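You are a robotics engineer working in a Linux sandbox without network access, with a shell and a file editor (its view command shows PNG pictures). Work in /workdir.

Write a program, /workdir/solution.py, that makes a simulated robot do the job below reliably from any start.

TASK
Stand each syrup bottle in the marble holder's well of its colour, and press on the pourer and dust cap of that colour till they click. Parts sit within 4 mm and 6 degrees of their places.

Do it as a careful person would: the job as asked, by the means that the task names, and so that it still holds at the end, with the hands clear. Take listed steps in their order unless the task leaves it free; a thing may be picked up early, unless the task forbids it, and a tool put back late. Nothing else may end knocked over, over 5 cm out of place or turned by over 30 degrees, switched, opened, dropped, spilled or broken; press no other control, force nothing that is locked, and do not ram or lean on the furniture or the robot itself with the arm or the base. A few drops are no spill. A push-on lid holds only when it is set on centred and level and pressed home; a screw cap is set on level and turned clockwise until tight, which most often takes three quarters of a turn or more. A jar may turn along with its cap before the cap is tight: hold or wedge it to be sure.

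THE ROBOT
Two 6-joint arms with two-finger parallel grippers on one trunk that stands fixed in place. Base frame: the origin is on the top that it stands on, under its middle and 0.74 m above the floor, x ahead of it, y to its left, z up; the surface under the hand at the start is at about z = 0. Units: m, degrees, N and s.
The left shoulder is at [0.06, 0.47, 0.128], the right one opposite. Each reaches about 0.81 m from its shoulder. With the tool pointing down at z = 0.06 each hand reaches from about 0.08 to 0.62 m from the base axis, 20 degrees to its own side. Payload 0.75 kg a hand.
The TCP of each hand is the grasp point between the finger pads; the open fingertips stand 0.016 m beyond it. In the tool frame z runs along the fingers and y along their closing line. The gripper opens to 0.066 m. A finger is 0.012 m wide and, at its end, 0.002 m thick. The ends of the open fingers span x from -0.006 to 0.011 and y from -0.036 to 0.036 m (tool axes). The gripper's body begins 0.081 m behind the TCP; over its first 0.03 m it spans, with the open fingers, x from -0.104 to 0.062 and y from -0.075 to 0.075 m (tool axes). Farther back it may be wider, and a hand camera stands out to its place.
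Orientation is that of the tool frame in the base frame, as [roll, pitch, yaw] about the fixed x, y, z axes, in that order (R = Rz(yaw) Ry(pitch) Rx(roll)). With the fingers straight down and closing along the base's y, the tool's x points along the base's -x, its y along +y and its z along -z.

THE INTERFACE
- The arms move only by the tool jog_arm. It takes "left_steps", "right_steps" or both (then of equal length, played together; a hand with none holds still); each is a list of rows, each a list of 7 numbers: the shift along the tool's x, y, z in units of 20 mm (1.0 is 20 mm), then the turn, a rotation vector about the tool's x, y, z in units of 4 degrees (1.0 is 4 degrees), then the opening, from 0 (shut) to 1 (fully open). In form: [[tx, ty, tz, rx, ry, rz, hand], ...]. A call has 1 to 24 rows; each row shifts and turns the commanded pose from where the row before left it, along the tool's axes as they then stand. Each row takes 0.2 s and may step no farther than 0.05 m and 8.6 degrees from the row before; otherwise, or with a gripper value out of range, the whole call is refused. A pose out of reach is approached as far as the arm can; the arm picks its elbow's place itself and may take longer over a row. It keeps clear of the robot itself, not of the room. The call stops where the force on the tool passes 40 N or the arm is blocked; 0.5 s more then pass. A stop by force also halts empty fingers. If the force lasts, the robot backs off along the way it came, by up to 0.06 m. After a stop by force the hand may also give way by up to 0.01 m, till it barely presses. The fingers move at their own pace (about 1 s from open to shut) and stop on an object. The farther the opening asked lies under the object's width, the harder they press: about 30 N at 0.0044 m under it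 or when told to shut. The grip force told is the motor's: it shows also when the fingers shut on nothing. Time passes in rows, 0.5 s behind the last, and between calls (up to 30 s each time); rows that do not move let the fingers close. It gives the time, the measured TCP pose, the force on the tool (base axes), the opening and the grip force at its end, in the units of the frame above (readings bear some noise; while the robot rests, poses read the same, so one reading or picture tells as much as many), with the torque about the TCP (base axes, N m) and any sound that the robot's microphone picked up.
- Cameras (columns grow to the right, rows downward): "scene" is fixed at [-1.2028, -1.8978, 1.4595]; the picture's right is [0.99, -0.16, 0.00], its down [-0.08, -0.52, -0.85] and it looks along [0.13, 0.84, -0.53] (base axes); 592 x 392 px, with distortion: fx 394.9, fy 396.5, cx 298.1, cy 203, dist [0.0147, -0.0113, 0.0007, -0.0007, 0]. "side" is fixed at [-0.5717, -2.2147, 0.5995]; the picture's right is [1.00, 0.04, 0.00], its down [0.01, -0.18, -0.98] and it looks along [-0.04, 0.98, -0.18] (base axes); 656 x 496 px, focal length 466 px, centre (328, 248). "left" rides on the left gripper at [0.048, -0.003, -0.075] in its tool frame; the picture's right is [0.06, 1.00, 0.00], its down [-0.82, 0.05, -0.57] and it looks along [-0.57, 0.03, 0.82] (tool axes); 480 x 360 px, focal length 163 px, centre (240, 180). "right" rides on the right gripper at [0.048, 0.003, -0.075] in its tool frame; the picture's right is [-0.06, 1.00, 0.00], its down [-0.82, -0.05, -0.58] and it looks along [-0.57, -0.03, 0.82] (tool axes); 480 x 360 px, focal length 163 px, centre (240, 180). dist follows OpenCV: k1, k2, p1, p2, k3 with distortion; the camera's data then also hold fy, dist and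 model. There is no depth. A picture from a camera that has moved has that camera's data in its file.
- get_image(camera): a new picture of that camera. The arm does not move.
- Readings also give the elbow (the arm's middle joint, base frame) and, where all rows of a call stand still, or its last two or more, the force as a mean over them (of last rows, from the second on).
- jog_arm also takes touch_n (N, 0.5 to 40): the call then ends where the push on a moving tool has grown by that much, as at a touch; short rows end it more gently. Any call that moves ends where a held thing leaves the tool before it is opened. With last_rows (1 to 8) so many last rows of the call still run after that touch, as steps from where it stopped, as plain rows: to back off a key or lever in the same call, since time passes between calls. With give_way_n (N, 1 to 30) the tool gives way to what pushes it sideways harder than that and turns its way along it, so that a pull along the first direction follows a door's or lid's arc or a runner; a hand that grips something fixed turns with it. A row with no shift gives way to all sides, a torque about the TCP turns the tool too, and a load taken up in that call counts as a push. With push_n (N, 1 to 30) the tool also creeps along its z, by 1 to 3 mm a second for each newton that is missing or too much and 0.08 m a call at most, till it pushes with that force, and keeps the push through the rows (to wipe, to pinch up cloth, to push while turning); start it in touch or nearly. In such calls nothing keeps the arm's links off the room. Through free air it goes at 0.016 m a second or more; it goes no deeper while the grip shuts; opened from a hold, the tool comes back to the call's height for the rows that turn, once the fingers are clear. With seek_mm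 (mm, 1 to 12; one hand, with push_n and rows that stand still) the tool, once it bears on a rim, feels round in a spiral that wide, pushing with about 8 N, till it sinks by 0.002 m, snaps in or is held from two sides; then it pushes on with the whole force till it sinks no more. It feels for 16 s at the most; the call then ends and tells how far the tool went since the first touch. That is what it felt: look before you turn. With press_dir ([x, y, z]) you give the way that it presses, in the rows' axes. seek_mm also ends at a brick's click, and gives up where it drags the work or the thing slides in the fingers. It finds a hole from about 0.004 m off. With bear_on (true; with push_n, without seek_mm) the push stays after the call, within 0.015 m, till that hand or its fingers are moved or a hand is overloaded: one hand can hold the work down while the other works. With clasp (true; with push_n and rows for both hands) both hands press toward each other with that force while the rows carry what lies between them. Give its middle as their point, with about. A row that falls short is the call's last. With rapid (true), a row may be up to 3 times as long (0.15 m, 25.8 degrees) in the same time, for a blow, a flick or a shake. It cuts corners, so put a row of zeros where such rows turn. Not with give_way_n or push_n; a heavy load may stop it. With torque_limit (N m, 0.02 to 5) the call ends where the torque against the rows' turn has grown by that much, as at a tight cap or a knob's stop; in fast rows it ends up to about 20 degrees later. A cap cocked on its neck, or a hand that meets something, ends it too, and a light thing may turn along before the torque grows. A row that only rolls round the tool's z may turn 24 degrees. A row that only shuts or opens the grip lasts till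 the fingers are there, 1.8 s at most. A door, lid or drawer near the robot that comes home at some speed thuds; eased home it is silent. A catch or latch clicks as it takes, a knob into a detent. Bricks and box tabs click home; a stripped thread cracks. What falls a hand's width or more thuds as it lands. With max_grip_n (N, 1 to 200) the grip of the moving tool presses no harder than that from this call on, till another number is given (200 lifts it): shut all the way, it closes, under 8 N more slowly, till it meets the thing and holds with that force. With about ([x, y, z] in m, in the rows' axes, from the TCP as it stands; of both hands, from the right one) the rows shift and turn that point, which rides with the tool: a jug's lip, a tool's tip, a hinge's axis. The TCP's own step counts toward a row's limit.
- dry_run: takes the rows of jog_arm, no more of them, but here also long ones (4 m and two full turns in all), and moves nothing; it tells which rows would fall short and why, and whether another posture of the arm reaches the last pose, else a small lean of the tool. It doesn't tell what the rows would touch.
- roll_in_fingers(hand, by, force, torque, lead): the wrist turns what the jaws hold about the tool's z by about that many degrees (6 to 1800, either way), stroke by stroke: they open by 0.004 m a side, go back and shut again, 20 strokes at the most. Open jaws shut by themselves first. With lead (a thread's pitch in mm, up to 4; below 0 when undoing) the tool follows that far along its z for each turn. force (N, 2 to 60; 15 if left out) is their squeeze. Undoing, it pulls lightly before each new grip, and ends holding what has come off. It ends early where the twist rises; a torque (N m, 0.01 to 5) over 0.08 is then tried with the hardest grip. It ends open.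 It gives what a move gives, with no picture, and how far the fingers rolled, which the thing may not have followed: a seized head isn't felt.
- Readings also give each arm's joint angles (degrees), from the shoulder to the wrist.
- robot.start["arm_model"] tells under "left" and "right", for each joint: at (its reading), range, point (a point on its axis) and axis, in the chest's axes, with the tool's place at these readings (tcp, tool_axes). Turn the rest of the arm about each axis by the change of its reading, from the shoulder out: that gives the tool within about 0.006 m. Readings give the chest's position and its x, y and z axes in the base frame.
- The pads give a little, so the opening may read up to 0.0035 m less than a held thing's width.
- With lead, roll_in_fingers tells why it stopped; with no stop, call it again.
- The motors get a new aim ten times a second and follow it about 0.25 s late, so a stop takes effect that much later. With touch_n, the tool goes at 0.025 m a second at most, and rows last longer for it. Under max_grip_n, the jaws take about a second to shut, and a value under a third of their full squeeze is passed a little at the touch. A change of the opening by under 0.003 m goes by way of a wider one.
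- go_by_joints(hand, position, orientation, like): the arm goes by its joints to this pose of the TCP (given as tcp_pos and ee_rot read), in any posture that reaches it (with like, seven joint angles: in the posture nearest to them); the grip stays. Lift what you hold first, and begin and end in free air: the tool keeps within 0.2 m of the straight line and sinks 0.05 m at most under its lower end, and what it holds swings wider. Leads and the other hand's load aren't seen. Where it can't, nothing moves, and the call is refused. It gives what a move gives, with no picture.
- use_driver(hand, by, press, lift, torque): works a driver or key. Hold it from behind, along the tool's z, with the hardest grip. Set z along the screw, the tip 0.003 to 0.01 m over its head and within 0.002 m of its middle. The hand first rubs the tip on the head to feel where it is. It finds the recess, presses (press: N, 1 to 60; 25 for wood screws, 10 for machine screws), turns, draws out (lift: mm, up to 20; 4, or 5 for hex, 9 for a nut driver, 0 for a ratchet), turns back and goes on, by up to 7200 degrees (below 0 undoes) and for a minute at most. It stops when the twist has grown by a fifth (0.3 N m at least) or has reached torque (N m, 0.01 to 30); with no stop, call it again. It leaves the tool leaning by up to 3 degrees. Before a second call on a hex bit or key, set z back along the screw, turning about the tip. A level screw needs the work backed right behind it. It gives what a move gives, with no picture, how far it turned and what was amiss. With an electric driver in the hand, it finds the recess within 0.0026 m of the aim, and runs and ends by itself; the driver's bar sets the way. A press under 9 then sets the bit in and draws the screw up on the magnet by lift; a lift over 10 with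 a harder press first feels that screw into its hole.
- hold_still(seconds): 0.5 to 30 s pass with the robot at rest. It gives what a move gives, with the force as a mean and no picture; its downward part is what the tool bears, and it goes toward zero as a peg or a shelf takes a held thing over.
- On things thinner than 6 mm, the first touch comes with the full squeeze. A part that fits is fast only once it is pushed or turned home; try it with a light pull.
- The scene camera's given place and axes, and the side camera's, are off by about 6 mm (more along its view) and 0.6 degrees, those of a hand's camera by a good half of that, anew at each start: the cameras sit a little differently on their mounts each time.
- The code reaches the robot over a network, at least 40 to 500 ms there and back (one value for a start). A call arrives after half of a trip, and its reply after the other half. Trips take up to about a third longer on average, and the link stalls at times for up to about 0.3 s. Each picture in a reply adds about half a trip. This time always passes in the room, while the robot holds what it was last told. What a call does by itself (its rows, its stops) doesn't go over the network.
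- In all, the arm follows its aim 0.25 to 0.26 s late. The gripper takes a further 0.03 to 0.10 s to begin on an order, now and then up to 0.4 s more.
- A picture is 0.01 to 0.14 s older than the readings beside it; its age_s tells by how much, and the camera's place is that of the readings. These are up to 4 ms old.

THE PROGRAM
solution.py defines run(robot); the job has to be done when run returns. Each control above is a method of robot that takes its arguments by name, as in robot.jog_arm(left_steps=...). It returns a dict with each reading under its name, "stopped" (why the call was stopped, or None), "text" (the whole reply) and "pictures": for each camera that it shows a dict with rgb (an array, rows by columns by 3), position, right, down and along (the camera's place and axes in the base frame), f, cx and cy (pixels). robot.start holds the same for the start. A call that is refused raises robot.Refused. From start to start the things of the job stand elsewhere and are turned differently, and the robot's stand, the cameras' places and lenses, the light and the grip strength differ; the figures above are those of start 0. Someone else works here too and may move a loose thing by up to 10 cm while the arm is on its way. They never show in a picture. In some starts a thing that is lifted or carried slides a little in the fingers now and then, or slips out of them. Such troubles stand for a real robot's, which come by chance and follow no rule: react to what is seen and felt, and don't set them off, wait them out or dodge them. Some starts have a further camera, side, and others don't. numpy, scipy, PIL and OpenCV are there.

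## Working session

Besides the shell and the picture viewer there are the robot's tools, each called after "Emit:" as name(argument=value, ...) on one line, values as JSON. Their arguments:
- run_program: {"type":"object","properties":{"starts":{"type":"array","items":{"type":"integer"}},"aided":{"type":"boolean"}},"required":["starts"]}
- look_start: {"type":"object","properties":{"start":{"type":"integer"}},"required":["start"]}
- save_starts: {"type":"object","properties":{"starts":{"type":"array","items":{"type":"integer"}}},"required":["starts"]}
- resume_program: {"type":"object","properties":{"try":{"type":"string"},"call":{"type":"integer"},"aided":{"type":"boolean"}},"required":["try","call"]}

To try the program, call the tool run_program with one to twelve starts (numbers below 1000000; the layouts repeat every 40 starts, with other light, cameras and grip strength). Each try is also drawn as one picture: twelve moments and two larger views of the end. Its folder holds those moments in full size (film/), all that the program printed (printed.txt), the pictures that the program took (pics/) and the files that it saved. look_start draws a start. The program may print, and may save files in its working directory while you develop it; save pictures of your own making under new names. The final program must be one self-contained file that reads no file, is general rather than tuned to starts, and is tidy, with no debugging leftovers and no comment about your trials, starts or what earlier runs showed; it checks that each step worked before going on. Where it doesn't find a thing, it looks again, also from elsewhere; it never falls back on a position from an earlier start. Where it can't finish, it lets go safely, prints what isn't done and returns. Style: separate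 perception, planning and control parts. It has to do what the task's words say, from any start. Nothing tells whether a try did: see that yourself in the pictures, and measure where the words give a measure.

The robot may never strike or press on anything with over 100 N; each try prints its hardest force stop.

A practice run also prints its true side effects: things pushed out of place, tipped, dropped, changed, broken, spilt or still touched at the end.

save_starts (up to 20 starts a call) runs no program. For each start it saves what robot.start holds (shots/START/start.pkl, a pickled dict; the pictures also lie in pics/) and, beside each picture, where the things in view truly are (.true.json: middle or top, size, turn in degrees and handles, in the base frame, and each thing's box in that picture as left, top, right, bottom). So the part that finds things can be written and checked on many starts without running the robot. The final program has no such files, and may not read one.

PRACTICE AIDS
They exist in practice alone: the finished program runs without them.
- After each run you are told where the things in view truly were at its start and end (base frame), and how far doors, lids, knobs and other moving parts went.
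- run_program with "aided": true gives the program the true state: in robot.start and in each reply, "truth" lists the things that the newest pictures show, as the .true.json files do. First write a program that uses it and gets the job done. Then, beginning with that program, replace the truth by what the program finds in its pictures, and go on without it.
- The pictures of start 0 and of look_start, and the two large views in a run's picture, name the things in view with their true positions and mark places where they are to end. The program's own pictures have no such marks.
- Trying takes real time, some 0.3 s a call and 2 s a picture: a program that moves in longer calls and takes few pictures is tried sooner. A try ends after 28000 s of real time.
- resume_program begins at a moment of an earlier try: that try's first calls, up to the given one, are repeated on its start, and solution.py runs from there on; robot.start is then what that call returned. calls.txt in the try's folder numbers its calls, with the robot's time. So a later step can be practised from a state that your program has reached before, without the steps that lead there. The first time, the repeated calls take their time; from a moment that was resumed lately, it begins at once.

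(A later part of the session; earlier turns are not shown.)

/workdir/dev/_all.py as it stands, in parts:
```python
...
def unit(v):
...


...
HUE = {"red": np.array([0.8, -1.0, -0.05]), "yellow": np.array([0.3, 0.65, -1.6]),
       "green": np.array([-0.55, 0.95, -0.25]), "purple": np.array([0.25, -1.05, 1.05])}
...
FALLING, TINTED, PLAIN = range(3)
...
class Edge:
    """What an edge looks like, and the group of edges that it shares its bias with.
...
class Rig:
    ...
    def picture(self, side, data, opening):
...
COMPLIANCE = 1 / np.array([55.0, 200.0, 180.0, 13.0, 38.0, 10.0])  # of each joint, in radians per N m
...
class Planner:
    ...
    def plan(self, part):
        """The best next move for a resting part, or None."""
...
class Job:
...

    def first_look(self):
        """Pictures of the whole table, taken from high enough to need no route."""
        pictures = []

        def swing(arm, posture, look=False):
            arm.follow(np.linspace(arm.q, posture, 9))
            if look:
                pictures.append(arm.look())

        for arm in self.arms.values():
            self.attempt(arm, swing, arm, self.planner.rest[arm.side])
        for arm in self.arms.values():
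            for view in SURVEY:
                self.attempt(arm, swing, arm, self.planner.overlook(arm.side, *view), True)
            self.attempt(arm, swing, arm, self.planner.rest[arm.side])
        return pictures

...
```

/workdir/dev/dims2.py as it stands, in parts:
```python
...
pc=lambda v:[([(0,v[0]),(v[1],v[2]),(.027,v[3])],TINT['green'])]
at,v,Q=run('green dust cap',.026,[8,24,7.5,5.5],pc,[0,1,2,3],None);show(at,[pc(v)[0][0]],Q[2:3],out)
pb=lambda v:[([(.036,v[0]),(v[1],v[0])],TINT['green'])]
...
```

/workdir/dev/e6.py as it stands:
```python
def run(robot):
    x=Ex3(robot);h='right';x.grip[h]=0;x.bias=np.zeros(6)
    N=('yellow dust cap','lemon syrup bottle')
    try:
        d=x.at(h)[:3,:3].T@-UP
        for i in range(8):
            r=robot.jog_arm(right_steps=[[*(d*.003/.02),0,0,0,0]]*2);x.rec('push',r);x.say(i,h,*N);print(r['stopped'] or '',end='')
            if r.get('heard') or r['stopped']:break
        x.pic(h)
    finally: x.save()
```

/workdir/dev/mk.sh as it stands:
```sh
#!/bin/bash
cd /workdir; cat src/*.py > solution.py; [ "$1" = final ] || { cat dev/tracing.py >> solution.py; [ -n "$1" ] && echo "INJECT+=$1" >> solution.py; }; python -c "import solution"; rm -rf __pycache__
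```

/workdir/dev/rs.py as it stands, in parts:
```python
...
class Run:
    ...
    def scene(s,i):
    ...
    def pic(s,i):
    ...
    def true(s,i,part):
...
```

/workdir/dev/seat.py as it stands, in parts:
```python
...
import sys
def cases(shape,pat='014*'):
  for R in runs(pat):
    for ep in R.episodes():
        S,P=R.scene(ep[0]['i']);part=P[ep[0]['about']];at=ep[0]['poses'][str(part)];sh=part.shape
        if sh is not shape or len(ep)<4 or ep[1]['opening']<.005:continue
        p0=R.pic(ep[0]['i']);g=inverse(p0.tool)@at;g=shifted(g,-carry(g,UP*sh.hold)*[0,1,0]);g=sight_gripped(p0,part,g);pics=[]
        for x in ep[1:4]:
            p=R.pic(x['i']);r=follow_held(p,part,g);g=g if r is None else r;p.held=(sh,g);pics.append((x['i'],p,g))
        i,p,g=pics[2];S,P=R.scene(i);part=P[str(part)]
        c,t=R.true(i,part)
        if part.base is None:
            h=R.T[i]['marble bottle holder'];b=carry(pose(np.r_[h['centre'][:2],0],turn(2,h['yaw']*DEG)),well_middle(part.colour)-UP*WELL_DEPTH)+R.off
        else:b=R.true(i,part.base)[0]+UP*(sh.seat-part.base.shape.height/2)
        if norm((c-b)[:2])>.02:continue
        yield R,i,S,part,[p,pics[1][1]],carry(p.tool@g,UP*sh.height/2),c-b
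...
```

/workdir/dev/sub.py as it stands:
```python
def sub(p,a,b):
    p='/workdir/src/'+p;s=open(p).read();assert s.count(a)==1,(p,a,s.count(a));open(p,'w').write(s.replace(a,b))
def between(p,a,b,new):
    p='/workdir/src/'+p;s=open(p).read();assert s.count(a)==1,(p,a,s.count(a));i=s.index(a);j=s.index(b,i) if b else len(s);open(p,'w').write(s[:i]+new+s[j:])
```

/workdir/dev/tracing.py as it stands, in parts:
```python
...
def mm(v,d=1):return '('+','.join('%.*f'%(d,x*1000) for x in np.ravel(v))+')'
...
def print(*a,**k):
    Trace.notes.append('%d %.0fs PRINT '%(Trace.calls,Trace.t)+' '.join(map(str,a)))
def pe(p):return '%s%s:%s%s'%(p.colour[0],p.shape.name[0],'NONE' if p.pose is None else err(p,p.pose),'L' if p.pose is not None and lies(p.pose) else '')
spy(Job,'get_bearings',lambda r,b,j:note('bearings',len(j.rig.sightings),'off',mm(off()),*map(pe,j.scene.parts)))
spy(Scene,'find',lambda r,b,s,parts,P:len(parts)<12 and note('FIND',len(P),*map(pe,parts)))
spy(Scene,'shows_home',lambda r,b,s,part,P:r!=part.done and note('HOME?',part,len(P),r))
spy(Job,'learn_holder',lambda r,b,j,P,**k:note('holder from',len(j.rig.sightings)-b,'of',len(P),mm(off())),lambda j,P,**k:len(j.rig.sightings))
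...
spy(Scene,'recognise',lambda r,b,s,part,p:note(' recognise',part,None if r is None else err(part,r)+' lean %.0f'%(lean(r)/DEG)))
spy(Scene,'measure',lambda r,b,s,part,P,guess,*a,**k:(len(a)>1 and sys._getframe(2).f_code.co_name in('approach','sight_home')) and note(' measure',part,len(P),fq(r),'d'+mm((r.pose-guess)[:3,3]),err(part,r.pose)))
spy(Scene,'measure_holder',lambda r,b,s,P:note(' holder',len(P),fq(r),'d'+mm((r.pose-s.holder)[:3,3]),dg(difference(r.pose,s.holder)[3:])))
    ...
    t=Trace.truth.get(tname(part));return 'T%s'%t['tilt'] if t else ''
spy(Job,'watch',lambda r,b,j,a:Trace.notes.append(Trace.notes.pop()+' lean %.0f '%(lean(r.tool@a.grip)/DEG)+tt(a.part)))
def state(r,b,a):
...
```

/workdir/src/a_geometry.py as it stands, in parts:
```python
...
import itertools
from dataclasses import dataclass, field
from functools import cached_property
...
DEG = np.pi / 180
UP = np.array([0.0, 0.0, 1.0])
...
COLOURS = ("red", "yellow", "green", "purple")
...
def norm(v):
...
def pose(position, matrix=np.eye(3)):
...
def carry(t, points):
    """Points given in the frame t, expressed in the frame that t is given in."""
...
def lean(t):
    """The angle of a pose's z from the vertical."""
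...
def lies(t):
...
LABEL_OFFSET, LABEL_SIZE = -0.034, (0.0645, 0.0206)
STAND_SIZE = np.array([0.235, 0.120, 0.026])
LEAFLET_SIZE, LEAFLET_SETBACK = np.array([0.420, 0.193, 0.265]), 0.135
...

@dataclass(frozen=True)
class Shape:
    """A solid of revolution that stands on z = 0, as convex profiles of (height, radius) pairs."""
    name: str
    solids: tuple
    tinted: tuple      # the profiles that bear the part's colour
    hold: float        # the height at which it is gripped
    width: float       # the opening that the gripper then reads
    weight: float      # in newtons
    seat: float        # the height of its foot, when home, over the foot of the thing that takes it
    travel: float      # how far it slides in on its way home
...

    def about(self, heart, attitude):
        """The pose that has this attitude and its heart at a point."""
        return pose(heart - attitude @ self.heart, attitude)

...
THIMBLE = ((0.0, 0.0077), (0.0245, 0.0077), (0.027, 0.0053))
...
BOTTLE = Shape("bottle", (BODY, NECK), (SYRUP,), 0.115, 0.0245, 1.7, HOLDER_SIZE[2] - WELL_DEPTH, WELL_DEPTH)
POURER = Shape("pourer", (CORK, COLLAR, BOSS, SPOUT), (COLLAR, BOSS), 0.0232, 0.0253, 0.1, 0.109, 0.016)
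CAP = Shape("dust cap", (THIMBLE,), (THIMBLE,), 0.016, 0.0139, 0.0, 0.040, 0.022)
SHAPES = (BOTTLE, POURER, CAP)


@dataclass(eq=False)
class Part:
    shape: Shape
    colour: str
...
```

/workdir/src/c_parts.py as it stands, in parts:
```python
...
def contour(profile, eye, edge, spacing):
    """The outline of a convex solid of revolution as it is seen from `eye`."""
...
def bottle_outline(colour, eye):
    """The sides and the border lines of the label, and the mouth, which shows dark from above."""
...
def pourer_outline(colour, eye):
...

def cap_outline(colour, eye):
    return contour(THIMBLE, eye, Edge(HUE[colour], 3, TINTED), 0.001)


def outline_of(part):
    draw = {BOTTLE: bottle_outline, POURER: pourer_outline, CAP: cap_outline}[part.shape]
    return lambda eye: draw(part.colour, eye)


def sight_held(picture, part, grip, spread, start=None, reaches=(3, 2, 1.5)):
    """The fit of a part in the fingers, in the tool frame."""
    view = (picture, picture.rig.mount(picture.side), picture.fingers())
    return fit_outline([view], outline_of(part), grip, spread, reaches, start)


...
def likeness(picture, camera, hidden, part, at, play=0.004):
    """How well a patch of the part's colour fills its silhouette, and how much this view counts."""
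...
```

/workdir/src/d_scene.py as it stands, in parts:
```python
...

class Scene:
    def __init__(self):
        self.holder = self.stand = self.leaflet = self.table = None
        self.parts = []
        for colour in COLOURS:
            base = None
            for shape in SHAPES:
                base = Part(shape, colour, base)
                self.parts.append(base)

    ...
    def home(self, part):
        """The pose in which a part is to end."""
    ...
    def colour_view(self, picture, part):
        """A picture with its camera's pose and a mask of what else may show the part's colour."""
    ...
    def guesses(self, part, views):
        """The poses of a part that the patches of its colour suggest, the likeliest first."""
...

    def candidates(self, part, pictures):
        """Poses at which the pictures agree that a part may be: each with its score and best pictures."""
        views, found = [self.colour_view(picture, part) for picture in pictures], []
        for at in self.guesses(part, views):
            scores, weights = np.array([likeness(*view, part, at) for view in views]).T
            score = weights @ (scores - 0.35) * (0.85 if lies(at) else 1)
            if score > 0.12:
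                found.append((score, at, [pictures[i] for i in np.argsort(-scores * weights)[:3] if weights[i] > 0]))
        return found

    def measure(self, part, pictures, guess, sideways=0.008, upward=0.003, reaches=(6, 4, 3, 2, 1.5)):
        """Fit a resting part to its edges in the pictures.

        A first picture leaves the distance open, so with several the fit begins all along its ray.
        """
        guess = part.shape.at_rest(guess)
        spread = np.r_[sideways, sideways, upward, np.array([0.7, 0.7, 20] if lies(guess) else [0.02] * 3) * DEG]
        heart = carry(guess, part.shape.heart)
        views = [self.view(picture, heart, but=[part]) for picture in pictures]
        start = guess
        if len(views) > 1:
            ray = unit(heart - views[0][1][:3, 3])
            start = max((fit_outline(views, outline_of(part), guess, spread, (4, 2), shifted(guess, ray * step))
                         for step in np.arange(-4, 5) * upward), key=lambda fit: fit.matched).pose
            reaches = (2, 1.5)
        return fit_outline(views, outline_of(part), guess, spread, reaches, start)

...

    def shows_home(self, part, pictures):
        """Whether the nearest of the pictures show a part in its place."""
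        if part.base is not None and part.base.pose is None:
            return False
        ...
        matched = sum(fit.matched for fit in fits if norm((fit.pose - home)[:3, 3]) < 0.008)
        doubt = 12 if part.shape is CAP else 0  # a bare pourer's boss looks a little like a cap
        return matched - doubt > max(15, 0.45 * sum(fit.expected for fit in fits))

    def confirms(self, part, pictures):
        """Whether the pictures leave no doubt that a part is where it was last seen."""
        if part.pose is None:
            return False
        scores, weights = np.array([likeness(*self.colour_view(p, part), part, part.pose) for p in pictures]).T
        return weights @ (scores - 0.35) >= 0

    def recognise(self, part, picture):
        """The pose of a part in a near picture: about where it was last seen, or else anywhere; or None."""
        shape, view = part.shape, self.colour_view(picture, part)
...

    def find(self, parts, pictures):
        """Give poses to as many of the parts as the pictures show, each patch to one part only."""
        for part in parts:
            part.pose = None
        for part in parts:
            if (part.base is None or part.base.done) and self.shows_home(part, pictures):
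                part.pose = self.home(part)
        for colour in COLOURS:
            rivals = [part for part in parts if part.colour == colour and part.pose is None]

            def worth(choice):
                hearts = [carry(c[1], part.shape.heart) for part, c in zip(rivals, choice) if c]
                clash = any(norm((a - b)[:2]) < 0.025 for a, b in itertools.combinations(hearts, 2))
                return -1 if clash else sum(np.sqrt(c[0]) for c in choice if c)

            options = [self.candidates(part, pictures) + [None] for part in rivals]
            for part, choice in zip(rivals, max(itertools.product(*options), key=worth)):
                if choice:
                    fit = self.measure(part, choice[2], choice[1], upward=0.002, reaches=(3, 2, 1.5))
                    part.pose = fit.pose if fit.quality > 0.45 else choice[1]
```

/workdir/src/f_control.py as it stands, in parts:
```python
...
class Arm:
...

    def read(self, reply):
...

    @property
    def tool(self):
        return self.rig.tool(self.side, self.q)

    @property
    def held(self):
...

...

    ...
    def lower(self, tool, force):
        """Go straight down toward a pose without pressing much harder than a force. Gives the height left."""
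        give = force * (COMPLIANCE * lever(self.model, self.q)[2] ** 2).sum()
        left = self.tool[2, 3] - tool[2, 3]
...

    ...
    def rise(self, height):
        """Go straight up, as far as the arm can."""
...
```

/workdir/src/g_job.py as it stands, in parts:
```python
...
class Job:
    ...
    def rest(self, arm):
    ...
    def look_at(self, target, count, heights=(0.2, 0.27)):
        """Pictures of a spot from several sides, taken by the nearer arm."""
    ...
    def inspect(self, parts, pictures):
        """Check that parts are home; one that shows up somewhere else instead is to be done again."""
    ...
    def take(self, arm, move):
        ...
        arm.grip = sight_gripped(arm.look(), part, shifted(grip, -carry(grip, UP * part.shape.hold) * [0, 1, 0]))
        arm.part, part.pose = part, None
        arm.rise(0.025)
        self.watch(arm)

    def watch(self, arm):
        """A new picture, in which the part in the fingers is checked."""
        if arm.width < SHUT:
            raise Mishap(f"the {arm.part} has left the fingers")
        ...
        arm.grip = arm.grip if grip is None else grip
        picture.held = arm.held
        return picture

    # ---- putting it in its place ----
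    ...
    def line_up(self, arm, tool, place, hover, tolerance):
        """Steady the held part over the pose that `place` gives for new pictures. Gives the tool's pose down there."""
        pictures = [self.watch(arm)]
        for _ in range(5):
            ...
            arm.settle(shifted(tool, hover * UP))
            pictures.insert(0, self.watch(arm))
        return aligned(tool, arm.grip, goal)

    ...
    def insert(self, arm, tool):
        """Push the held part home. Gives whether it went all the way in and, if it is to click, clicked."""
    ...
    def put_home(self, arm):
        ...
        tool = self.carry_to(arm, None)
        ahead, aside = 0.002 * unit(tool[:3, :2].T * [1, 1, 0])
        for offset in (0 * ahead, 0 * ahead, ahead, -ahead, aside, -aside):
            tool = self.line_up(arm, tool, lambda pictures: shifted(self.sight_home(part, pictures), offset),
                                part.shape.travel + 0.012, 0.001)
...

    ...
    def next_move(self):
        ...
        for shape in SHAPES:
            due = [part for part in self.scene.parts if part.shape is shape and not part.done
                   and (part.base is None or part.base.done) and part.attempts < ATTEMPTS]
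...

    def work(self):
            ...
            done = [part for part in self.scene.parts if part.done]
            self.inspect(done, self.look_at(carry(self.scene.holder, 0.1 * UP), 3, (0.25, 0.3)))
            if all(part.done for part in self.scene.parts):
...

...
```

View /workdir/dev/v.png

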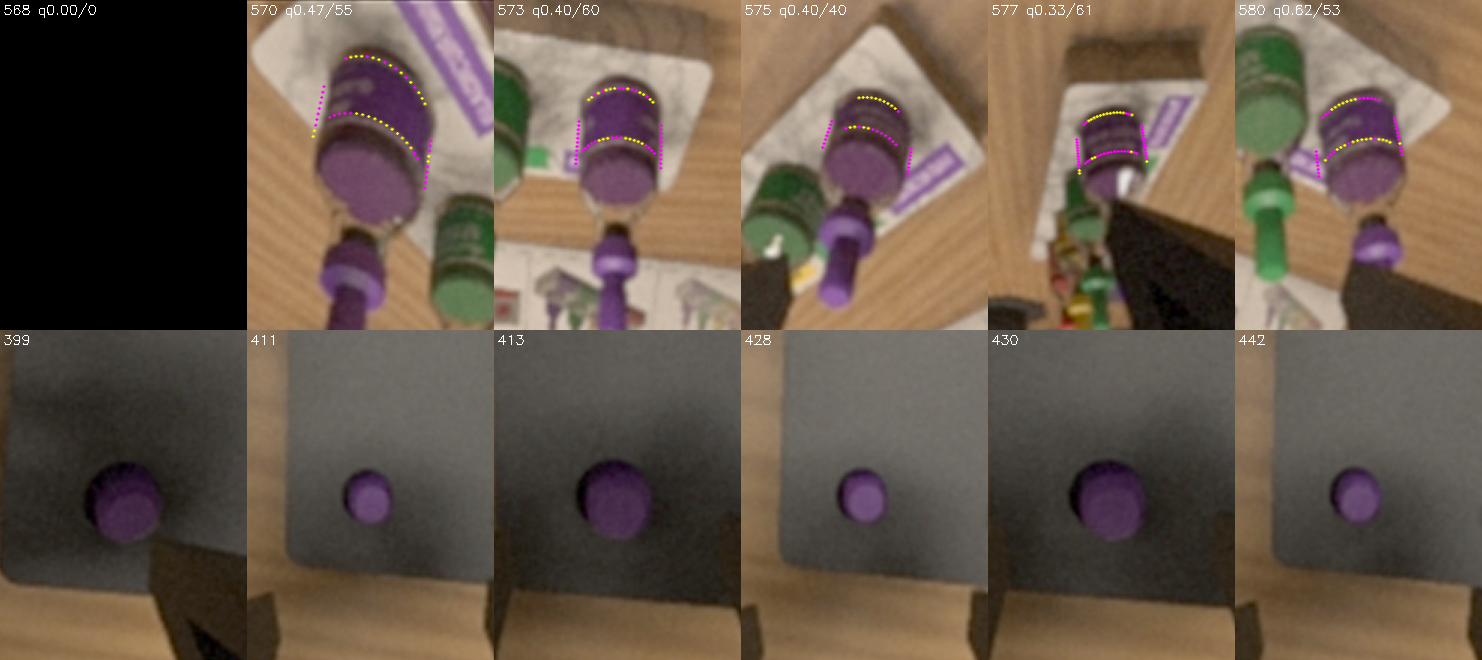

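```bash
cd /workdir && python - <<'E'
import sys;sys.path.insert(0,'dev')
from sub import *
sub('a_geometry.py','from dataclasses import dataclass, field','from dataclasses import dataclass, replace')
sub('a_geometry.py','STAND_SIZE = np.array([0.235, 0.120, 0.026])','STAND_SIZE, HOLE_DEPTH = np.array([0.235, 0.120, 0.026]), 0.0185')
sub('a_geometry.py','''SHAPES = (BOTTLE, POURER, CAP)
''','''SHAPES = (BOTTLE, POURER, CAP)

# What stands out of a cap that has dropped into one of the stand's holes.
STUB = tuple((max(height - HOLE_DEPTH, 0.0), radius) for height, radius in THIMBLE)
SUNK_CAP = replace(CAP, solids=(STUB,), tinted=(STUB,), hold=0.008, seat=CAP.seat + HOLE_DEPTH)
''')
between('c_parts.py','def cap_outline','def sight_held','''def outline_of(part):
    """The function that gives a part's outline as seen from a point in its frame."""
    if part.shape is BOTTLE:
        return lambda eye: bottle_outline(part.colour, eye)
    if part.shape is POURER:
        return lambda eye: pourer_outline(part.colour, eye)
    return lambda eye: contour(part.shape.solids[0], eye, Edge(HUE[part.colour], 3, TINTED), 0.001)


''')
between('d_scene.py','    def candidates(','    def measure(','''    def candidates(self, part, pictures):
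        """The ways in which the pictures agree that a part may rest."""
        views, found = [self.colour_view(picture, part) for picture in pictures], []
        for guise in [part] + ([replace(part, shape=SUNK_CAP)] if part.shape is CAP else []):
            for at in self.guesses(guise, views):
                if guise is part or not lies(at) and abs(at[2, 3] - STAND_SIZE[2]) < 0.001:
                    scores, weights = np.array([likeness(*view, guise, at) for view in views]).T
                    score = weights @ (scores - 0.35) * (0.85 if lies(at) or guise is not part else 1)
                    best = [pictures[i] for i in np.argsort(-scores * weights)[:3] if weights[i] > 0]
                    found += [Candidate(guise.shape, at, score, best)] if score > 0.12 else []
        return found

''')
sub('d_scene.py','class Scene:\n','''@dataclass
class Candidate:
    shape: Shape
    pose: np.ndarray
    score: float
    pictures: list  # those that show it best


class Scene:
''')
between('d_scene.py','    def find(',None,'''    def find(self, parts, pictures):
        """Give poses to as many of the parts as the pictures show, each patch to one part only."""
        def worth(choice):
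            hearts = [carry(c.pose, c.shape.heart) for c in choice if c]
            clash = any(norm((a - b)[:2]) < 0.025 for a, b in itertools.combinations(hearts, 2))
            return -1 if clash else sum(np.sqrt(c.score) for c in choice if c)

        for part in parts:
            part.shape, part.pose = part.shape.whole, None
        for part in parts:
            if (part.base is None or part.base.done) and self.shows_home(part, pictures, doubt=12):
                part.pose = self.home(part)
        for colour in COLOURS:
            rivals = [part for part in parts if part.colour == colour and part.pose is None]
            options = [self.candidates(part, pictures) + [None] for part in rivals]
            for part, choice in zip(rivals, max(itertools.product(*options), key=worth)):
                if choice:
                    part.shape = choice.shape
                    fit = self.measure(part, choice.pictures, choice.pose, upward=0.002, reaches=(3, 2, 1.5))
                    part.pose = fit.pose if fit.quality > 0.45 else choice.pose
''')
sub('a_geometry.py','''    def about(self, heart, attitude):''','''    @property
    def whole(self):
        return CAP if self is SUNK_CAP else self

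    def about(self, heart, attitude):''')
sub('d_scene.py','''    def shows_home(self, part, pictures):
        """Whether the nearest of the pictures show a part in its place."""''','''    def shows_home(self, part, pictures, doubt=0):
        """Whether the nearest of the pictures show a part in its place, with `doubt` edge points to spare."""''')
sub('d_scene.py','''        doubt = 12 if part.shape is CAP else 0  # a bare pourer's boss looks a little like a cap
''','')
sub('f_control.py','give = force * (COMPLIANCE','give = 0.003 + force * (COMPLIANCE')
sub('g_job.py','''                if part.pose is None:
                    print(f"The {part} went home but cannot be made out there.")
                    part.pose = home
                part.done = norm((part.pose - home)[:3, 3]) < 0.01
''','''                if part.pose is None:
                    print(f"The {part} went home but cannot be made out there.")
                if part.pose is None or norm((part.pose - home)[:2, 3]) < 0.03:
                    part.shape, part.pose = part.shape.whole, home
                else:
                    part.done = False
''')
sub('g_job.py','''        arm.part, part.pose = part, None
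        arm.rise(0.025)
        self.watch(arm)

    def watch(self, arm):
        """A new picture, in which the part in the fingers is checked."""
''','''        if part.shape is SUNK_CAP:
            part.shape, arm.grip = CAP, arm.grip @ pose(-HOLE_DEPTH * UP)
        arm.part, part.pose = part, None
        for _ in range(2):  # a second lift tells whether a part that is not seen to come along is slipping out
            arm.rise(0.025)
            if self.watch(arm)[1]:
                break

    def watch(self, arm):
        """Check the part in the fingers in a new picture. Gives the picture, and whether it shows the part."""
''')
sub('g_job.py','''        picture.held = arm.held
        return picture
''','''        picture.held = arm.held
        return picture, grip is not None
''')
sub('g_job.py','pictures = [self.watch(arm)]','pictures = [self.watch(arm)[0]]')
sub('g_job.py','pictures.insert(0, self.watch(arm))','pictures.insert(0, self.watch(arm)[0])')
sub('g_job.py','if part.shape is shape and not part.done','if part.shape.whole is shape and not part.done')
sub('g_job.py','''            self.inspect(done, self.look_at(''','''            uppermost = [part for part in done if all(other.base is not part for other in done)]
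            self.inspect(uppermost, self.look_at(''')
s=open('dev/tracing.py').read()
s=s.replace("lean(r.tool@a.grip)","lean(r[0].tool@a.grip)").replace("lambda r,b,s,part,P:r!=part.done","lambda r,b,s,part,P,**k:r!=part.done").replace("'L' if p.pose is not None and lies(p.pose) else '')","('L' if p.pose is not None and lies(p.pose) else '')+'S'*(p.shape is SUNK_CAP))")
open('dev/tracing.py','w').write(s)
E
cd dev; cat > t1.py <<'E'
from rs import *
from ovl import overlay
import time
out=[]
R=Run('017_start58');xs=[x for x in R.S if 399<x['i']<472 and x['by']=='visit'];ap=[x for x in R.S if x['by']=='approach' and 396<x['i']<480]
for k in range(0,len(xs),3):
    S,P=R.scene(xs[k]['i']);pics=[R.pic(x['i']) for x in xs[k:k+3]];part=P['purple dust cap'];part.pose=None
    print([(c.shape is SUNK_CAP,lies(c.pose),round(c.score,2)) for c in S.candidates(part,pics)])
    S.find([part],pics);c,_=R.true(xs[k]['i'],part);print(part.shape is SUNK_CAP,mm(carry(part.pose,UP*part.shape.height)-c-UP*.0135))
at=part.pose
for x in ap:
    p=R.pic(x['i']);part.pose=at;r=S.recognise(part,p);print(x['i'],r is not None and mm(carry(r,UP*part.shape.height)-c-UP*.0135),end=' ')
part.pose=at;m=Planner(S,R.rig).plan(part);print(m.side,m.cost,m.grasp[:3,3],np.arccos(-m.grasp[2,2])/DEG)
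for n in ('017_start58','017_start48','017_start61','017_start64','017_start65','017_start57'):
    R=Run(n);xs=[x for x in R.S if x['i']<66 and x['by'] in('swing','visit')];S,P=R.scene(xs[-1]['i']+0);x2=[x for x in R.S if x['by']=='approach'][0];S,P=R.scene(x2['i']);t=time.time()
    S.find(S.parts,[R.pic(x['i']) for x in xs]);print(n,[(p.shape is SUNK_CAP,int(1000*norm(carry(p.pose,UP*p.shape.height/2)-R.true(x2['i'],p)[0]))) for p in S.parts[2::3]],time.time()-t)
E
OMP_NUM_THREADS=1 python t1.py
```

```text
[(False, np.False_, np.float64(0.61)), (False, np.True_, np.float64(0.38)), (False, np.True_, np.float64(0.35)), (False, np.False_, np.float64(0.28)), (True, np.False_, np.float64(0.57))]
False (-2.4,-1.0,18.3)
[(False, np.False_, np.float64(0.54)), (False, np.True_, np.float64(0.35)), (False, np.True_, np.float64(0.34)), (False, np.False_, np.float64(0.24)), (False, np.True_, np.float64(0.32)), (True, np.False_, np.float64(0.58))]
True (0.3,-2.2,0.4)
[(False, np.False_, np.float64(0.72)), (False, np.True_, np.float64(0.37)), (False, np.True_, np.float64(0.36)), (False, np.False_, np.float64(0.12)), (False, np.True_, np.float64(0.37)), (True, np.False_, np.float64(0.59))]
False (-1.2,-1.6,18.2)
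[(False, np.False_, np.float64(0.59)), (False, np.True_, np.float64(0.39)), (False, np.False_, np.float64(0.18)), (False, np.False_, np.float64(0.44)), (True, np.False_, np.float64(0.6))]
True (-1.6,-1.8,1.2)
[(False, np.False_, np.float64(0.63)), (False, np.True_, np.float64(0.36)), (False, np.False_, np.float64(0.16)), (False, np.True_, np.float64(0.36)), (True, np.False_, np.float64(0.61))]
False (-2.0,-1.1,17.6)
399 False 411 (-2.3,-2.5,16.3) 413 False 428 (-2.3,-2.9,16.5) 430 False 442 (-2.6,-2.9,16.5) 444 (-5.1,-1.8,14.8) 447 False 459 (-2.6,-2.7,16.4) 461 False 473 (-2.4,-2.7,16.4) 476 (-4.8,-1.7,14.7) 478 False right 0.602652399505138 [ 0.35 -0.38  0.05] 0.00022971906046063837
017_start58 [(False, 0), (False, 1), (False, 0), (False, 1)] 17.35671639442444
017_start48 [(False, 2), (False, 1), (False, 3), (False, 3)] 14.442528009414673
017_start61 [(False, 1), (False, 1), (False, 0), (False, 1)] 16.57140588760376
017_start64 [(False, 1), (False, 1), (False, 1), (False, 2)] 16.681767463684082
017_start65 [(False, 2), (False, 3), (False, 3), (False, 3)] 18.606693029403687
017_start57 [(False, 0), (False, 0), (False, 0), (False, 0)] 17.79099941253662
```

```bash
cd /workdir/dev; cat > t1.py <<'E'
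from rs import *
def test(n,lo,hi,name):
    R=Run(n);xs=[x for x in R.S if lo<x['i']<=hi and x['by']=='visit']
    for k in range(0,len(xs)-2,3):
        S,P=R.scene(xs[k]['i']);pics=[R.pic(x['i']) for x in xs[k:k+3]];part=P[name];part.pose=None;C=S.candidates(part,pics);o=[]
        for c in sorted(C,key=lambda c:-c.score):
            f=S.measure(replace(part,shape=c.shape),c.pictures,c.pose,upward=0.002,reaches=(3,2,1.5))
            o.append('%s%s %.2f q%.2f'%('S'*(c.shape is SUNK_CAP),'L'*int(lies(c.pose)),c.score,f.quality))
        print(n,o[:4])
test('017_start58',399,472,'purple dust cap');test('017_start62',417,427,'green dust cap');test('016_start1',355,364,'purple dust cap');test('016_start5',359,368,'purple dust cap');test('016_start28',440,449,'yellow dust cap');test('016_start16',399,407,'red dust cap')
R=Run('017_start58');ap=[x for x in R.S if x['by']=='approach' and 396<x['i']<480]
for x in ap:
    S,P=R.scene(x['i']);part=P['purple dust cap'];c,_=R.true(470,part);part.shape=SUNK_CAP;part.pose=pose(c+[.002,.001,.005])
    p=R.pic(x['i']);r=S.recognise(part,p);print(x['i'],r is not None and mm(carry(r,UP*part.shape.height)-c-UP*.0135)+'q%.2f'%S.measure(part,[p],r).quality,end=' ')
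m=Planner(S,R.rig).plan(part);print(m.side,m.cost,mm(m.grasp[:3,3]),np.arccos(-m.grasp[2,2])/DEG)
E
OMP_NUM_THREADS=1 python t1.py
```

```text
017_start58 [' 0.61 q0.48', 'S 0.57 q0.78', 'L 0.38 q0.46', 'L 0.35 q0.42']
017_start58 ['S 0.58 q0.81', ' 0.54 q0.39', 'L 0.35 q0.47', 'L 0.34 q0.50']
017_start58 [' 0.72 q0.48', 'S 0.59 q0.80', 'L 0.37 q0.44', 'L 0.37 q0.42']
017_start58 ['S 0.60 q0.83', ' 0.59 q0.48', ' 0.44 q0.51', 'L 0.39 q0.45']
017_start58 [' 0.63 q0.50', 'S 0.61 q0.82', 'L 0.36 q0.42', 'L 0.36 q0.41']
017_start62 [' 0.82 q0.89', 'L 0.45 q0.59', 'L 0.43 q0.59', 'L 0.37 q0.49']
016_start1 [' 0.28 q0.87', ' 0.22 q0.86', 'L 0.16 q0.91', 'S 0.13 q0.74']
016_start5 [' 0.24 q0.99', 'L 0.12 q0.93']
016_start28 ['L 0.23 q0.53', 'L 0.19 q0.46', ' 0.14 q0.33', ' 0.14 q0.27']
016_start16 ['L 0.20 q0.84', ' 0.19 q0.91', ' 0.19 q0.88', 'L 0.18 q0.67']
399 (-0.3,-0.4,1.2)q0.48 411 (3.9,-3.9,0.2)q0.84 413 False 428 (-1.4,-2.4,0.9)q0.70 430 (-6.4,-3.8,-1.1)q0.66 442 (-1.7,-2.2,1.1)q0.84 444 (-0.3,-0.4,1.6)q0.50 447 (-1.1,-0.3,1.7)q0.54 459 (-1.7,-2.0,1.1)q0.80 461 (-0.3,0.1,0.6)q0.68 473 (-1.2,-2.3,1.1)q0.78 476 (0.4,0.1,0.5)q0.50 478 (-1.9,0.1,1.9)q0.66 right 1.508970207964303 (348.1,-379.9,46.3) 10.000000000000012
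```

```bash
cd /workdir && python - <<'E'
import sys;sys.path.insert(0,'dev')
from sub import *
between('d_scene.py','    def candidates(','    def measure(','''    def candidates(self, part, pictures):
        """The likeliest ways in which a part may rest, by its colour in all pictures and its edges in the best."""
        views, found = [self.colour_view(picture, part) for picture in pictures], []
        for guise in [part] + ([replace(part, shape=SUNK_CAP)] if part.shape is CAP and part.attempts else []):
            for at in self.guesses(guise, views):
                if guise is part or not lies(at) and abs(at[2, 3] - STAND_SIZE[2]) < 0.001:
                    scores, weights = np.array([likeness(*view, guise, at) for view in views]).T
                    best = [pictures[i] for i in np.argsort(-scores * weights)[:3] if weights[i] > 0]
                    found.append((weights @ (scores - 0.35) * (0.85 if lies(at) else 1), guise, at, best))
        candidates = []
        for score, guise, at, best in sorted(found, key=lambda f: -f[0])[:5]:
            if score > 0.12:
                fit = self.measure(guise, best, at, upward=0.002, reaches=(3, 2, 1.5))
                candidates.append(Candidate(guise.shape, fit.pose if fit.quality > 0.45 else at,
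                                            score * max(fit.quality, 0.3)))
        return candidates

''')
sub('d_scene.py','''    score: float
    pictures: list  # those that show it best
''','''    score: float
''')
sub('d_scene.py','''                    part.shape = choice.shape
                    fit = self.measure(part, choice.pictures, choice.pose, upward=0.002, reaches=(3, 2, 1.5))
                    part.pose = fit.pose if fit.quality > 0.45 else choice.pose
''','''                    part.shape, part.pose = choice.shape, choice.pose
''')
E
cd dev; cat > first.py <<'E'
from rs import *
import time,sys
for d in sorted(glob.glob('/workdir/runs/%s/snaps.pkl'%sys.argv[1]))[int(sys.argv[2])::2]:
    R=Run(d.split('/')[-2]);x2=[x for x in R.S if x['by']=='approach'][0];xs=[x for x in R.S if x['i']<x2['i'] and x['by'] in('swing','visit','first_look','tour')];S,P=R.scene(x2['i']);t=time.time()
    old={str(p):p.pose for p in S.parts};S.find(S.parts,[R.pic(x['i']) for x in xs]);o=[]
    for p in S.parts:
        c,tilt=R.true(xs[-1]['i'],p);e=lambda at:999 if at is None else int(1000*norm(carry(at,UP*p.shape.height/2)-c))
        if e(p.pose)>6 or e(old[str(p)])>6 or lies(p.pose)!=(tilt>45):o.append((str(p),e(old[str(p)]),e(p.pose),tilt))
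    print(R.name,len(xs),o,'%.0fs'%(time.time()-t),flush=True)
E
export OMP_NUM_THREADS=1; python first.py '01[57]*' 0 > /tmp/a.txt & python first.py '01[57]*' 1 > /tmp/b.txt; wait; cat /tmp/a.txt /tmp/b.txt
```

```text
015_start10 26 [] 23s
015_start20 26 [('red pourer', 13, 0, 90), ('green pourer', 2, 183, 0), ('green dust cap', 1, 187, 0), ('purple bottle', 7, 7, 0)] 29s
015_start29 26 [('red pourer', 2, 999, 0), ('yellow pourer', 14, 999, 90)] 25s
015_start31 26 [] 22s
017_start48 26 [] 26s
017_start55 26 [] 23s
017_start58 26 [] 25s
017_start62 26 [('green pourer', 0, 999, 0)] 22s
017_start64 26 [] 21s
017_start66 26 [] 30s
015_start13 26 [('red bottle', 7, 3, 0), ('purple pourer', 4, 999, 0)] 27s
015_start28 26 [('red pourer', 9, 9, 0), ('red dust cap', 6, 7, 0), ('yellow pourer', 7, 7, 0), ('green bottle', 7, 7, 0), ('purple bottle', 7, 5, 0)] 27s
015_start3 26 [('purple bottle', 9, 1, 0)] 31s
015_start7 26 [] 28s
017_start49 26 [] 31s
017_start57 26 [('green pourer', 1, 999, 0)] 29s
017_start61 26 [] 24s
017_start63 26 [] 28s
017_start65 26 [] 21s
017_start67 26 [('purple dust cap', 7, 7, 0)] 22s
```

```bash
cd /workdir && python - <<'E'
import sys;sys.path.insert(0,'dev')
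from sub import *
between('d_scene.py','    def candidates(','    def measure(','''    def candidates(self, part, pictures):
        """The ways in which the pictures agree that a part may rest, the likeliest first."""
        views, found = [self.colour_view(picture, part) for picture in pictures], []
        for guise in [part] + ([replace(part, shape=SUNK_CAP)] if part.shape is CAP and part.attempts else []):
            for at in self.guesses(guise, views):
                if guise is part or not lies(at) and abs(at[2, 3] - STAND_SIZE[2]) < 0.001:
                    scores, weights = np.array([likeness(*view, guise, at) for view in views]).T
                    best = [pictures[i] for i in np.argsort(-scores * weights)[:3] if weights[i] > 0]
                    found.append(Candidate(guise.shape, at, weights @ (scores - 0.35) * (0.85 if lies(at) else 1), best))
        return sorted((c for c in found if c.score > 0.12), key=lambda c: -c.score)

    def refine(self, part, candidates):
        """Give a part the shape and pose of that candidate for one spot which its edges bear out best."""
        fits = [self.measure(replace(part, shape=c.shape), c.pictures, c.pose, upward=0.002, reaches=(3, 2, 1.5))
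                for c in candidates]
        best, fit = max(zip(candidates, fits), key=lambda pair: pair[0].score * max(pair[1].quality, 0.3))
        part.shape, part.pose = best.shape, fit.pose if fit.quality > 0.45 else best.pose

''')
sub('d_scene.py','''    score: float
''','''    score: float
    pictures: list  # those that show it best

    def meets(self, other):
        return norm((carry(self.pose, self.shape.heart) - carry(other.pose, other.shape.heart))[:2]) < 0.025
''')
between('d_scene.py','        def worth(choice):','        for part in parts:\n            part.shape','''        def worth(choice):
            chosen = [c for c in choice if c]
            clash = any(a.meets(b) for a, b in itertools.combinations(chosen, 2))
            return -1 if clash else sum(np.sqrt(c.score) for c in chosen)

''')
between('d_scene.py','            options = [self.candidates',None,'''            options = [self.candidates(part, pictures) for part in rivals]
            choices = max(itertools.product(*(candidates + [None] for candidates in options)), key=worth)
            for part, candidates, choice in zip(rivals, options, choices):
                if choice:
                    self.refine(part, [c for c in candidates if c.meets(choice) and c.score <= choice.score][:3])
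''')
E
cd dev; export OMP_NUM_THREADS=1; python first.py '01[57]*' 0 > /tmp/a.txt & python first.py '01[57]*' 1 > /tmp/b.txt; wait; cat /tmp/a.txt /tmp/b.txt | grep -v "\[\]"
```

```text
015_start20 26 [('red pourer', 13, 13, 90), ('purple bottle', 7, 7, 0)] 23s
015_start29 26 [('yellow pourer', 14, 4, 90)] 22s
015_start13 26 [('red bottle', 7, 3, 0)] 25s
015_start28 26 [('red pourer', 9, 9, 0), ('red dust cap', 6, 7, 0), ('yellow pourer', 7, 7, 0), ('green bottle', 7, 7, 0), ('purple bottle', 7, 6, 0)] 24s
015_start3 26 [('purple bottle', 9, 1, 0)] 20s
017_start67 26 [('purple dust cap', 7, 7, 0)] 23s
```

```bash
cd /workdir && f(){ awk -v a=$2 -v b=$3 '$1>=a && $1<=b' runs/$1/notes.txt | sed -E 's/ [0-9]+s / /' | cut -c1-120; echo; }; f 017_start55 474 497; f 017_start67 424 463; cd dev; sed -i "s/pat='014\*'/pat='017*'/" seat.py; OMP_NUM_THREADS=1 python seat.py "[CAP,POURER,BOTTLE]"
```

```text
474  recognise purple dust cap e(-0,-0,-3) lean 0
478  settled in 4 (-0.3,0.4,-0.3)
479  recognise purple dust cap e(-2,-0,-0) lean 0
479  measure purple dust cap 2 q0.92/147 d(0.2,-0.0,-0.1) e(-1,-0,-1)
484  lowered in 5 (-1.7,1.2,-1.0) 
486  gripped hold(1.5,0.0,8.2) ax(-26.3,-0.2) -> hold(2.5,0.6,8.0) ax(-26.2,-0.3) w 13.9 e(-1,-1,-1)
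488  held hold(2.5,0.6,8.0) ax(-26.2,-0.3) q0.93/40 w 13.9 e(-2,-1,0) lean 1 T1
489 carried final (363,22,187) slope 26 q (58,27,63,-1,65,8)
490  held hold(2.5,0.6,8.0) ax(-26.2,-0.3) q0.72/40 w 13.9 e(-0,-3,2) lean 0 T0
490  measure purple pourer 1 q0.89/104 d(1.0,-2.1,-0.8) e(1,-0,-1)
494  settled in 4 (0.3,0.1,-0.9)
495  held hold(2.7,0.6,8.6) ax(-24.6,-0.3) q1.00/40 w 13.9 e(-1,-3,1) lean 2 T1
495  measure purple pourer 2 q0.86/213 d(1.0,-2.2,-0.4) e(1,-1,-0)
495  over TRUE(2,3,30) tilt 1
496  lowered in 1 (-2.8,0.2,29.5) TRUE(-1,3,27) tilt 1
497  bear 6.0 (-4.8,-5.3,24.5) TRUE(-3,-3,22) tilt 3
497 PRINT The purple dust cap did not go in; lining it up again.

427  recognise red dust cap e(3,-1,3) lean 0
429  settled in 2 (0.7,-0.3,-0.3)
430  recognise red dust cap e(3,-1,2) lean 0
430  measure red dust cap 2 q0.97/160 d(0.5,-1.3,-1.0) e(3,-2,1)
432  lowered in 2 (1.5,0.1,-0.3) 
434  gripped hold(1.7,0.0,6.9) ax(-42.1,-0.2) -> hold(3.4,0.6,6.0) ax(-42.3,-0.1) w 14.1 e(3,-0,1)
436  held hold(3.4,0.6,6.0) ax(-42.3,-0.1) q0.84/49 w 14.1 e(3,-0,3) lean 0 T0
438 carried final (300,162,186) slope 42 q (-52,-17,125,0,29,-11)
439  held hold(3.4,0.6,6.0) ax(-42.3,-0.1) q0.96/49 w 14.1 e(-4,2,0) lean 0 T0
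439  measure red pourer 1 q0.87/121 d(1.1,1.6,-1.5) e(-1,0,-2)
441  settled in 2 (0.4,-0.4,0.3)
442  held hold(3.4,0.6,6.0) ax(-42.3,-0.1) q1.00/49 w 14.1 e(-4,2,1) lean 0 T0
442  measure red pourer 2 q0.87/254 d(0.4,1.8,-0.2) e(-2,0,-0)
443  settled in 1 (0.2,0.2,-1.1)
444  held hold(3.4,0.6,6.0) ax(-42.3,-0.1) q1.00/49 w 14.1 e(-4,2,0) lean 0 T1
444  measure red pourer 2 q0.83/257 d(0.5,1.8,-0.3) e(-2,0,-0)
444  over TRUE(2,-2,32) tilt 1
446  lowered in 2 (2.5,-2.1,22.8) TRUE(2,-3,22) tilt 1
447  bear 6.0 (0.5,0.4,22.2) TRUE(2,-2,21) tilt 0
447 PRINT The red dust cap did not go in; lining it up again.
449  held hold(3.4,0.6,6.0) ax(-42.3,-0.1) q1.00/49 w 14.1 e(-4,3,1) lean 1 T1
449  measure red pourer 1 q0.88/59 d(0.0,1.7,-1.0) e(-2,1,-1)
450  settled in 1 (-0.1,0.1,-0.1)
451  held hold(3.4,0.6,6.0) ax(-42.3,-0.1) q1.00/49 w 14.1 e(-4,3,1) lean 0 T0
451  measure red pourer 2 q0.83/197 d(0.3,1.2,-0.3) e(-2,1,-0)
451  over TRUE(1,-2,32) tilt 0
453  lowered in 2 (2.5,-2.1,22.5) TRUE(3,-3,21) tilt 1
454  bear 6.0 (0.8,1.5,22.2) TRUE(2,-3,21) tilt 1
454 PRINT The red dust cap did not go in; lining it up again.
456  held hold(3.4,0.6,6.0) ax(-42.3,-0.1) q1.00/49 w 14.1 e(-4,3,1) lean 1 T1
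456  measure red pourer 1 q0.88/58 d(0.1,1.6,-1.0) e(-2,1,-1)
460  settled in 4 (-0.7,0.1,0.9)
461  held hold(3.4,0.6,6.0) ax(-42.3,-0.1) q1.00/49 w 14.1 e(-4,2,1) lean 0 T1
461  measure red pourer 2 q0.88/196 d(0.5,0.9,-1.5) e(-2,0,-1)
462  settled in 1 (-0.3,-0.3,0.5)
463  held hold(3.4,0.6,6.0) ax(-42.3,-0.1) q1.00/49 w 14.1 e(-4,3,1) lean 0 T0
463  measure red pourer 2 q0.87/196 d(0.5,1.2,-0.9) e(-2,1,-1)
463  over TRUE(0,-2,32) tilt 0

017_start55 495 purple dust cap (2.3,-0.4,2.1) slope 26 (1.0,-2.2,-0.4)
017_start57 483 yellow dust cap (2.0,1.2,2.6) slope 10 (0.3,-0.8,-0.3)
017_start57 525 green dust cap (2.6,0.4,2.7) slope 26 (-1.4,0.2,-1.5)
017_start58 495 purple dust cap (2.3,0.5,4.7) slope 3 (-0.7,-0.3,-0.0)
017_start61 376 red dust cap (-2.5,-0.1,-2.6) slope 10 (-1.3,-1.0,0.6)
017_start62 399 purple dust cap (2.2,-0.4,2.1) slope 26 (-0.3,1.0,-1.6)
017_start63 553 purple dust cap (-1.9,0.3,-2.0) slope 0 (0.6,-0.4,-0.1)
017_start64 573 purple dust cap (1.7,0.1,0.7) slope 50 (-0.1,-0.6,0.4)
017_start67 380 purple dust cap (-2.1,0.6,-0.7) slope 13 (1.0,-0.9,-1.7)
017_start67 442 red dust cap (2.0,0.1,0.7) slope 42 (0.4,1.8,-0.2)
dust cap 48 mean [ 0.41 -0.01  0.78] sd [1.14 0.43 1.29]
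017_start63 306 green pourer (-1.7,0.1,-1.1) slope 26 (-0.5,0.6,0.8)
017_start65 321 red pourer (-3.5,-0.3,-1.0) slope 34 (-1.6,0.7,0.1)
pourer 48 mean [-0.18 -0.01 -0.02] sd [0.87 0.39 0.9 ]
017_start49 208 purple bottle (-2.0,-0.1,-3.2) slope 41 (-0.7,-1.5,2.8)
017_start58 244 purple bottle (1.9,0.2,0.8) slope 33 (-0.6,-0.4,-0.0)
017_start61 88 purple bottle (1.0,-1.8,1.3) slope 10 (0.2,0.3,-0.1)
bottle 48 mean [ 0.28 -0.31  0.46] sd [0.64 0.68 0.82]
```

```bash
cd /workdir && python - <<'E'
import sys;sys.path.insert(0,'dev')
from sub import *
sub('g_job.py','''        ahead, aside = 0.002 * unit(tool[:3, :2].T * [1, 1, 0])
        for offset in (0 * ahead, 0 * ahead, ahead, -ahead, aside, -aside):
''','''        ahead, aside = 0.0018 * unit(tool[:3, :2].T * [1, 1, 0])  # a camera is least sure of what lies ahead
        for offset in (0 * ahead, ahead, -ahead, 0 * ahead, aside, -aside):
''')
E
dev/mk.sh
```

```text
(no output)
```

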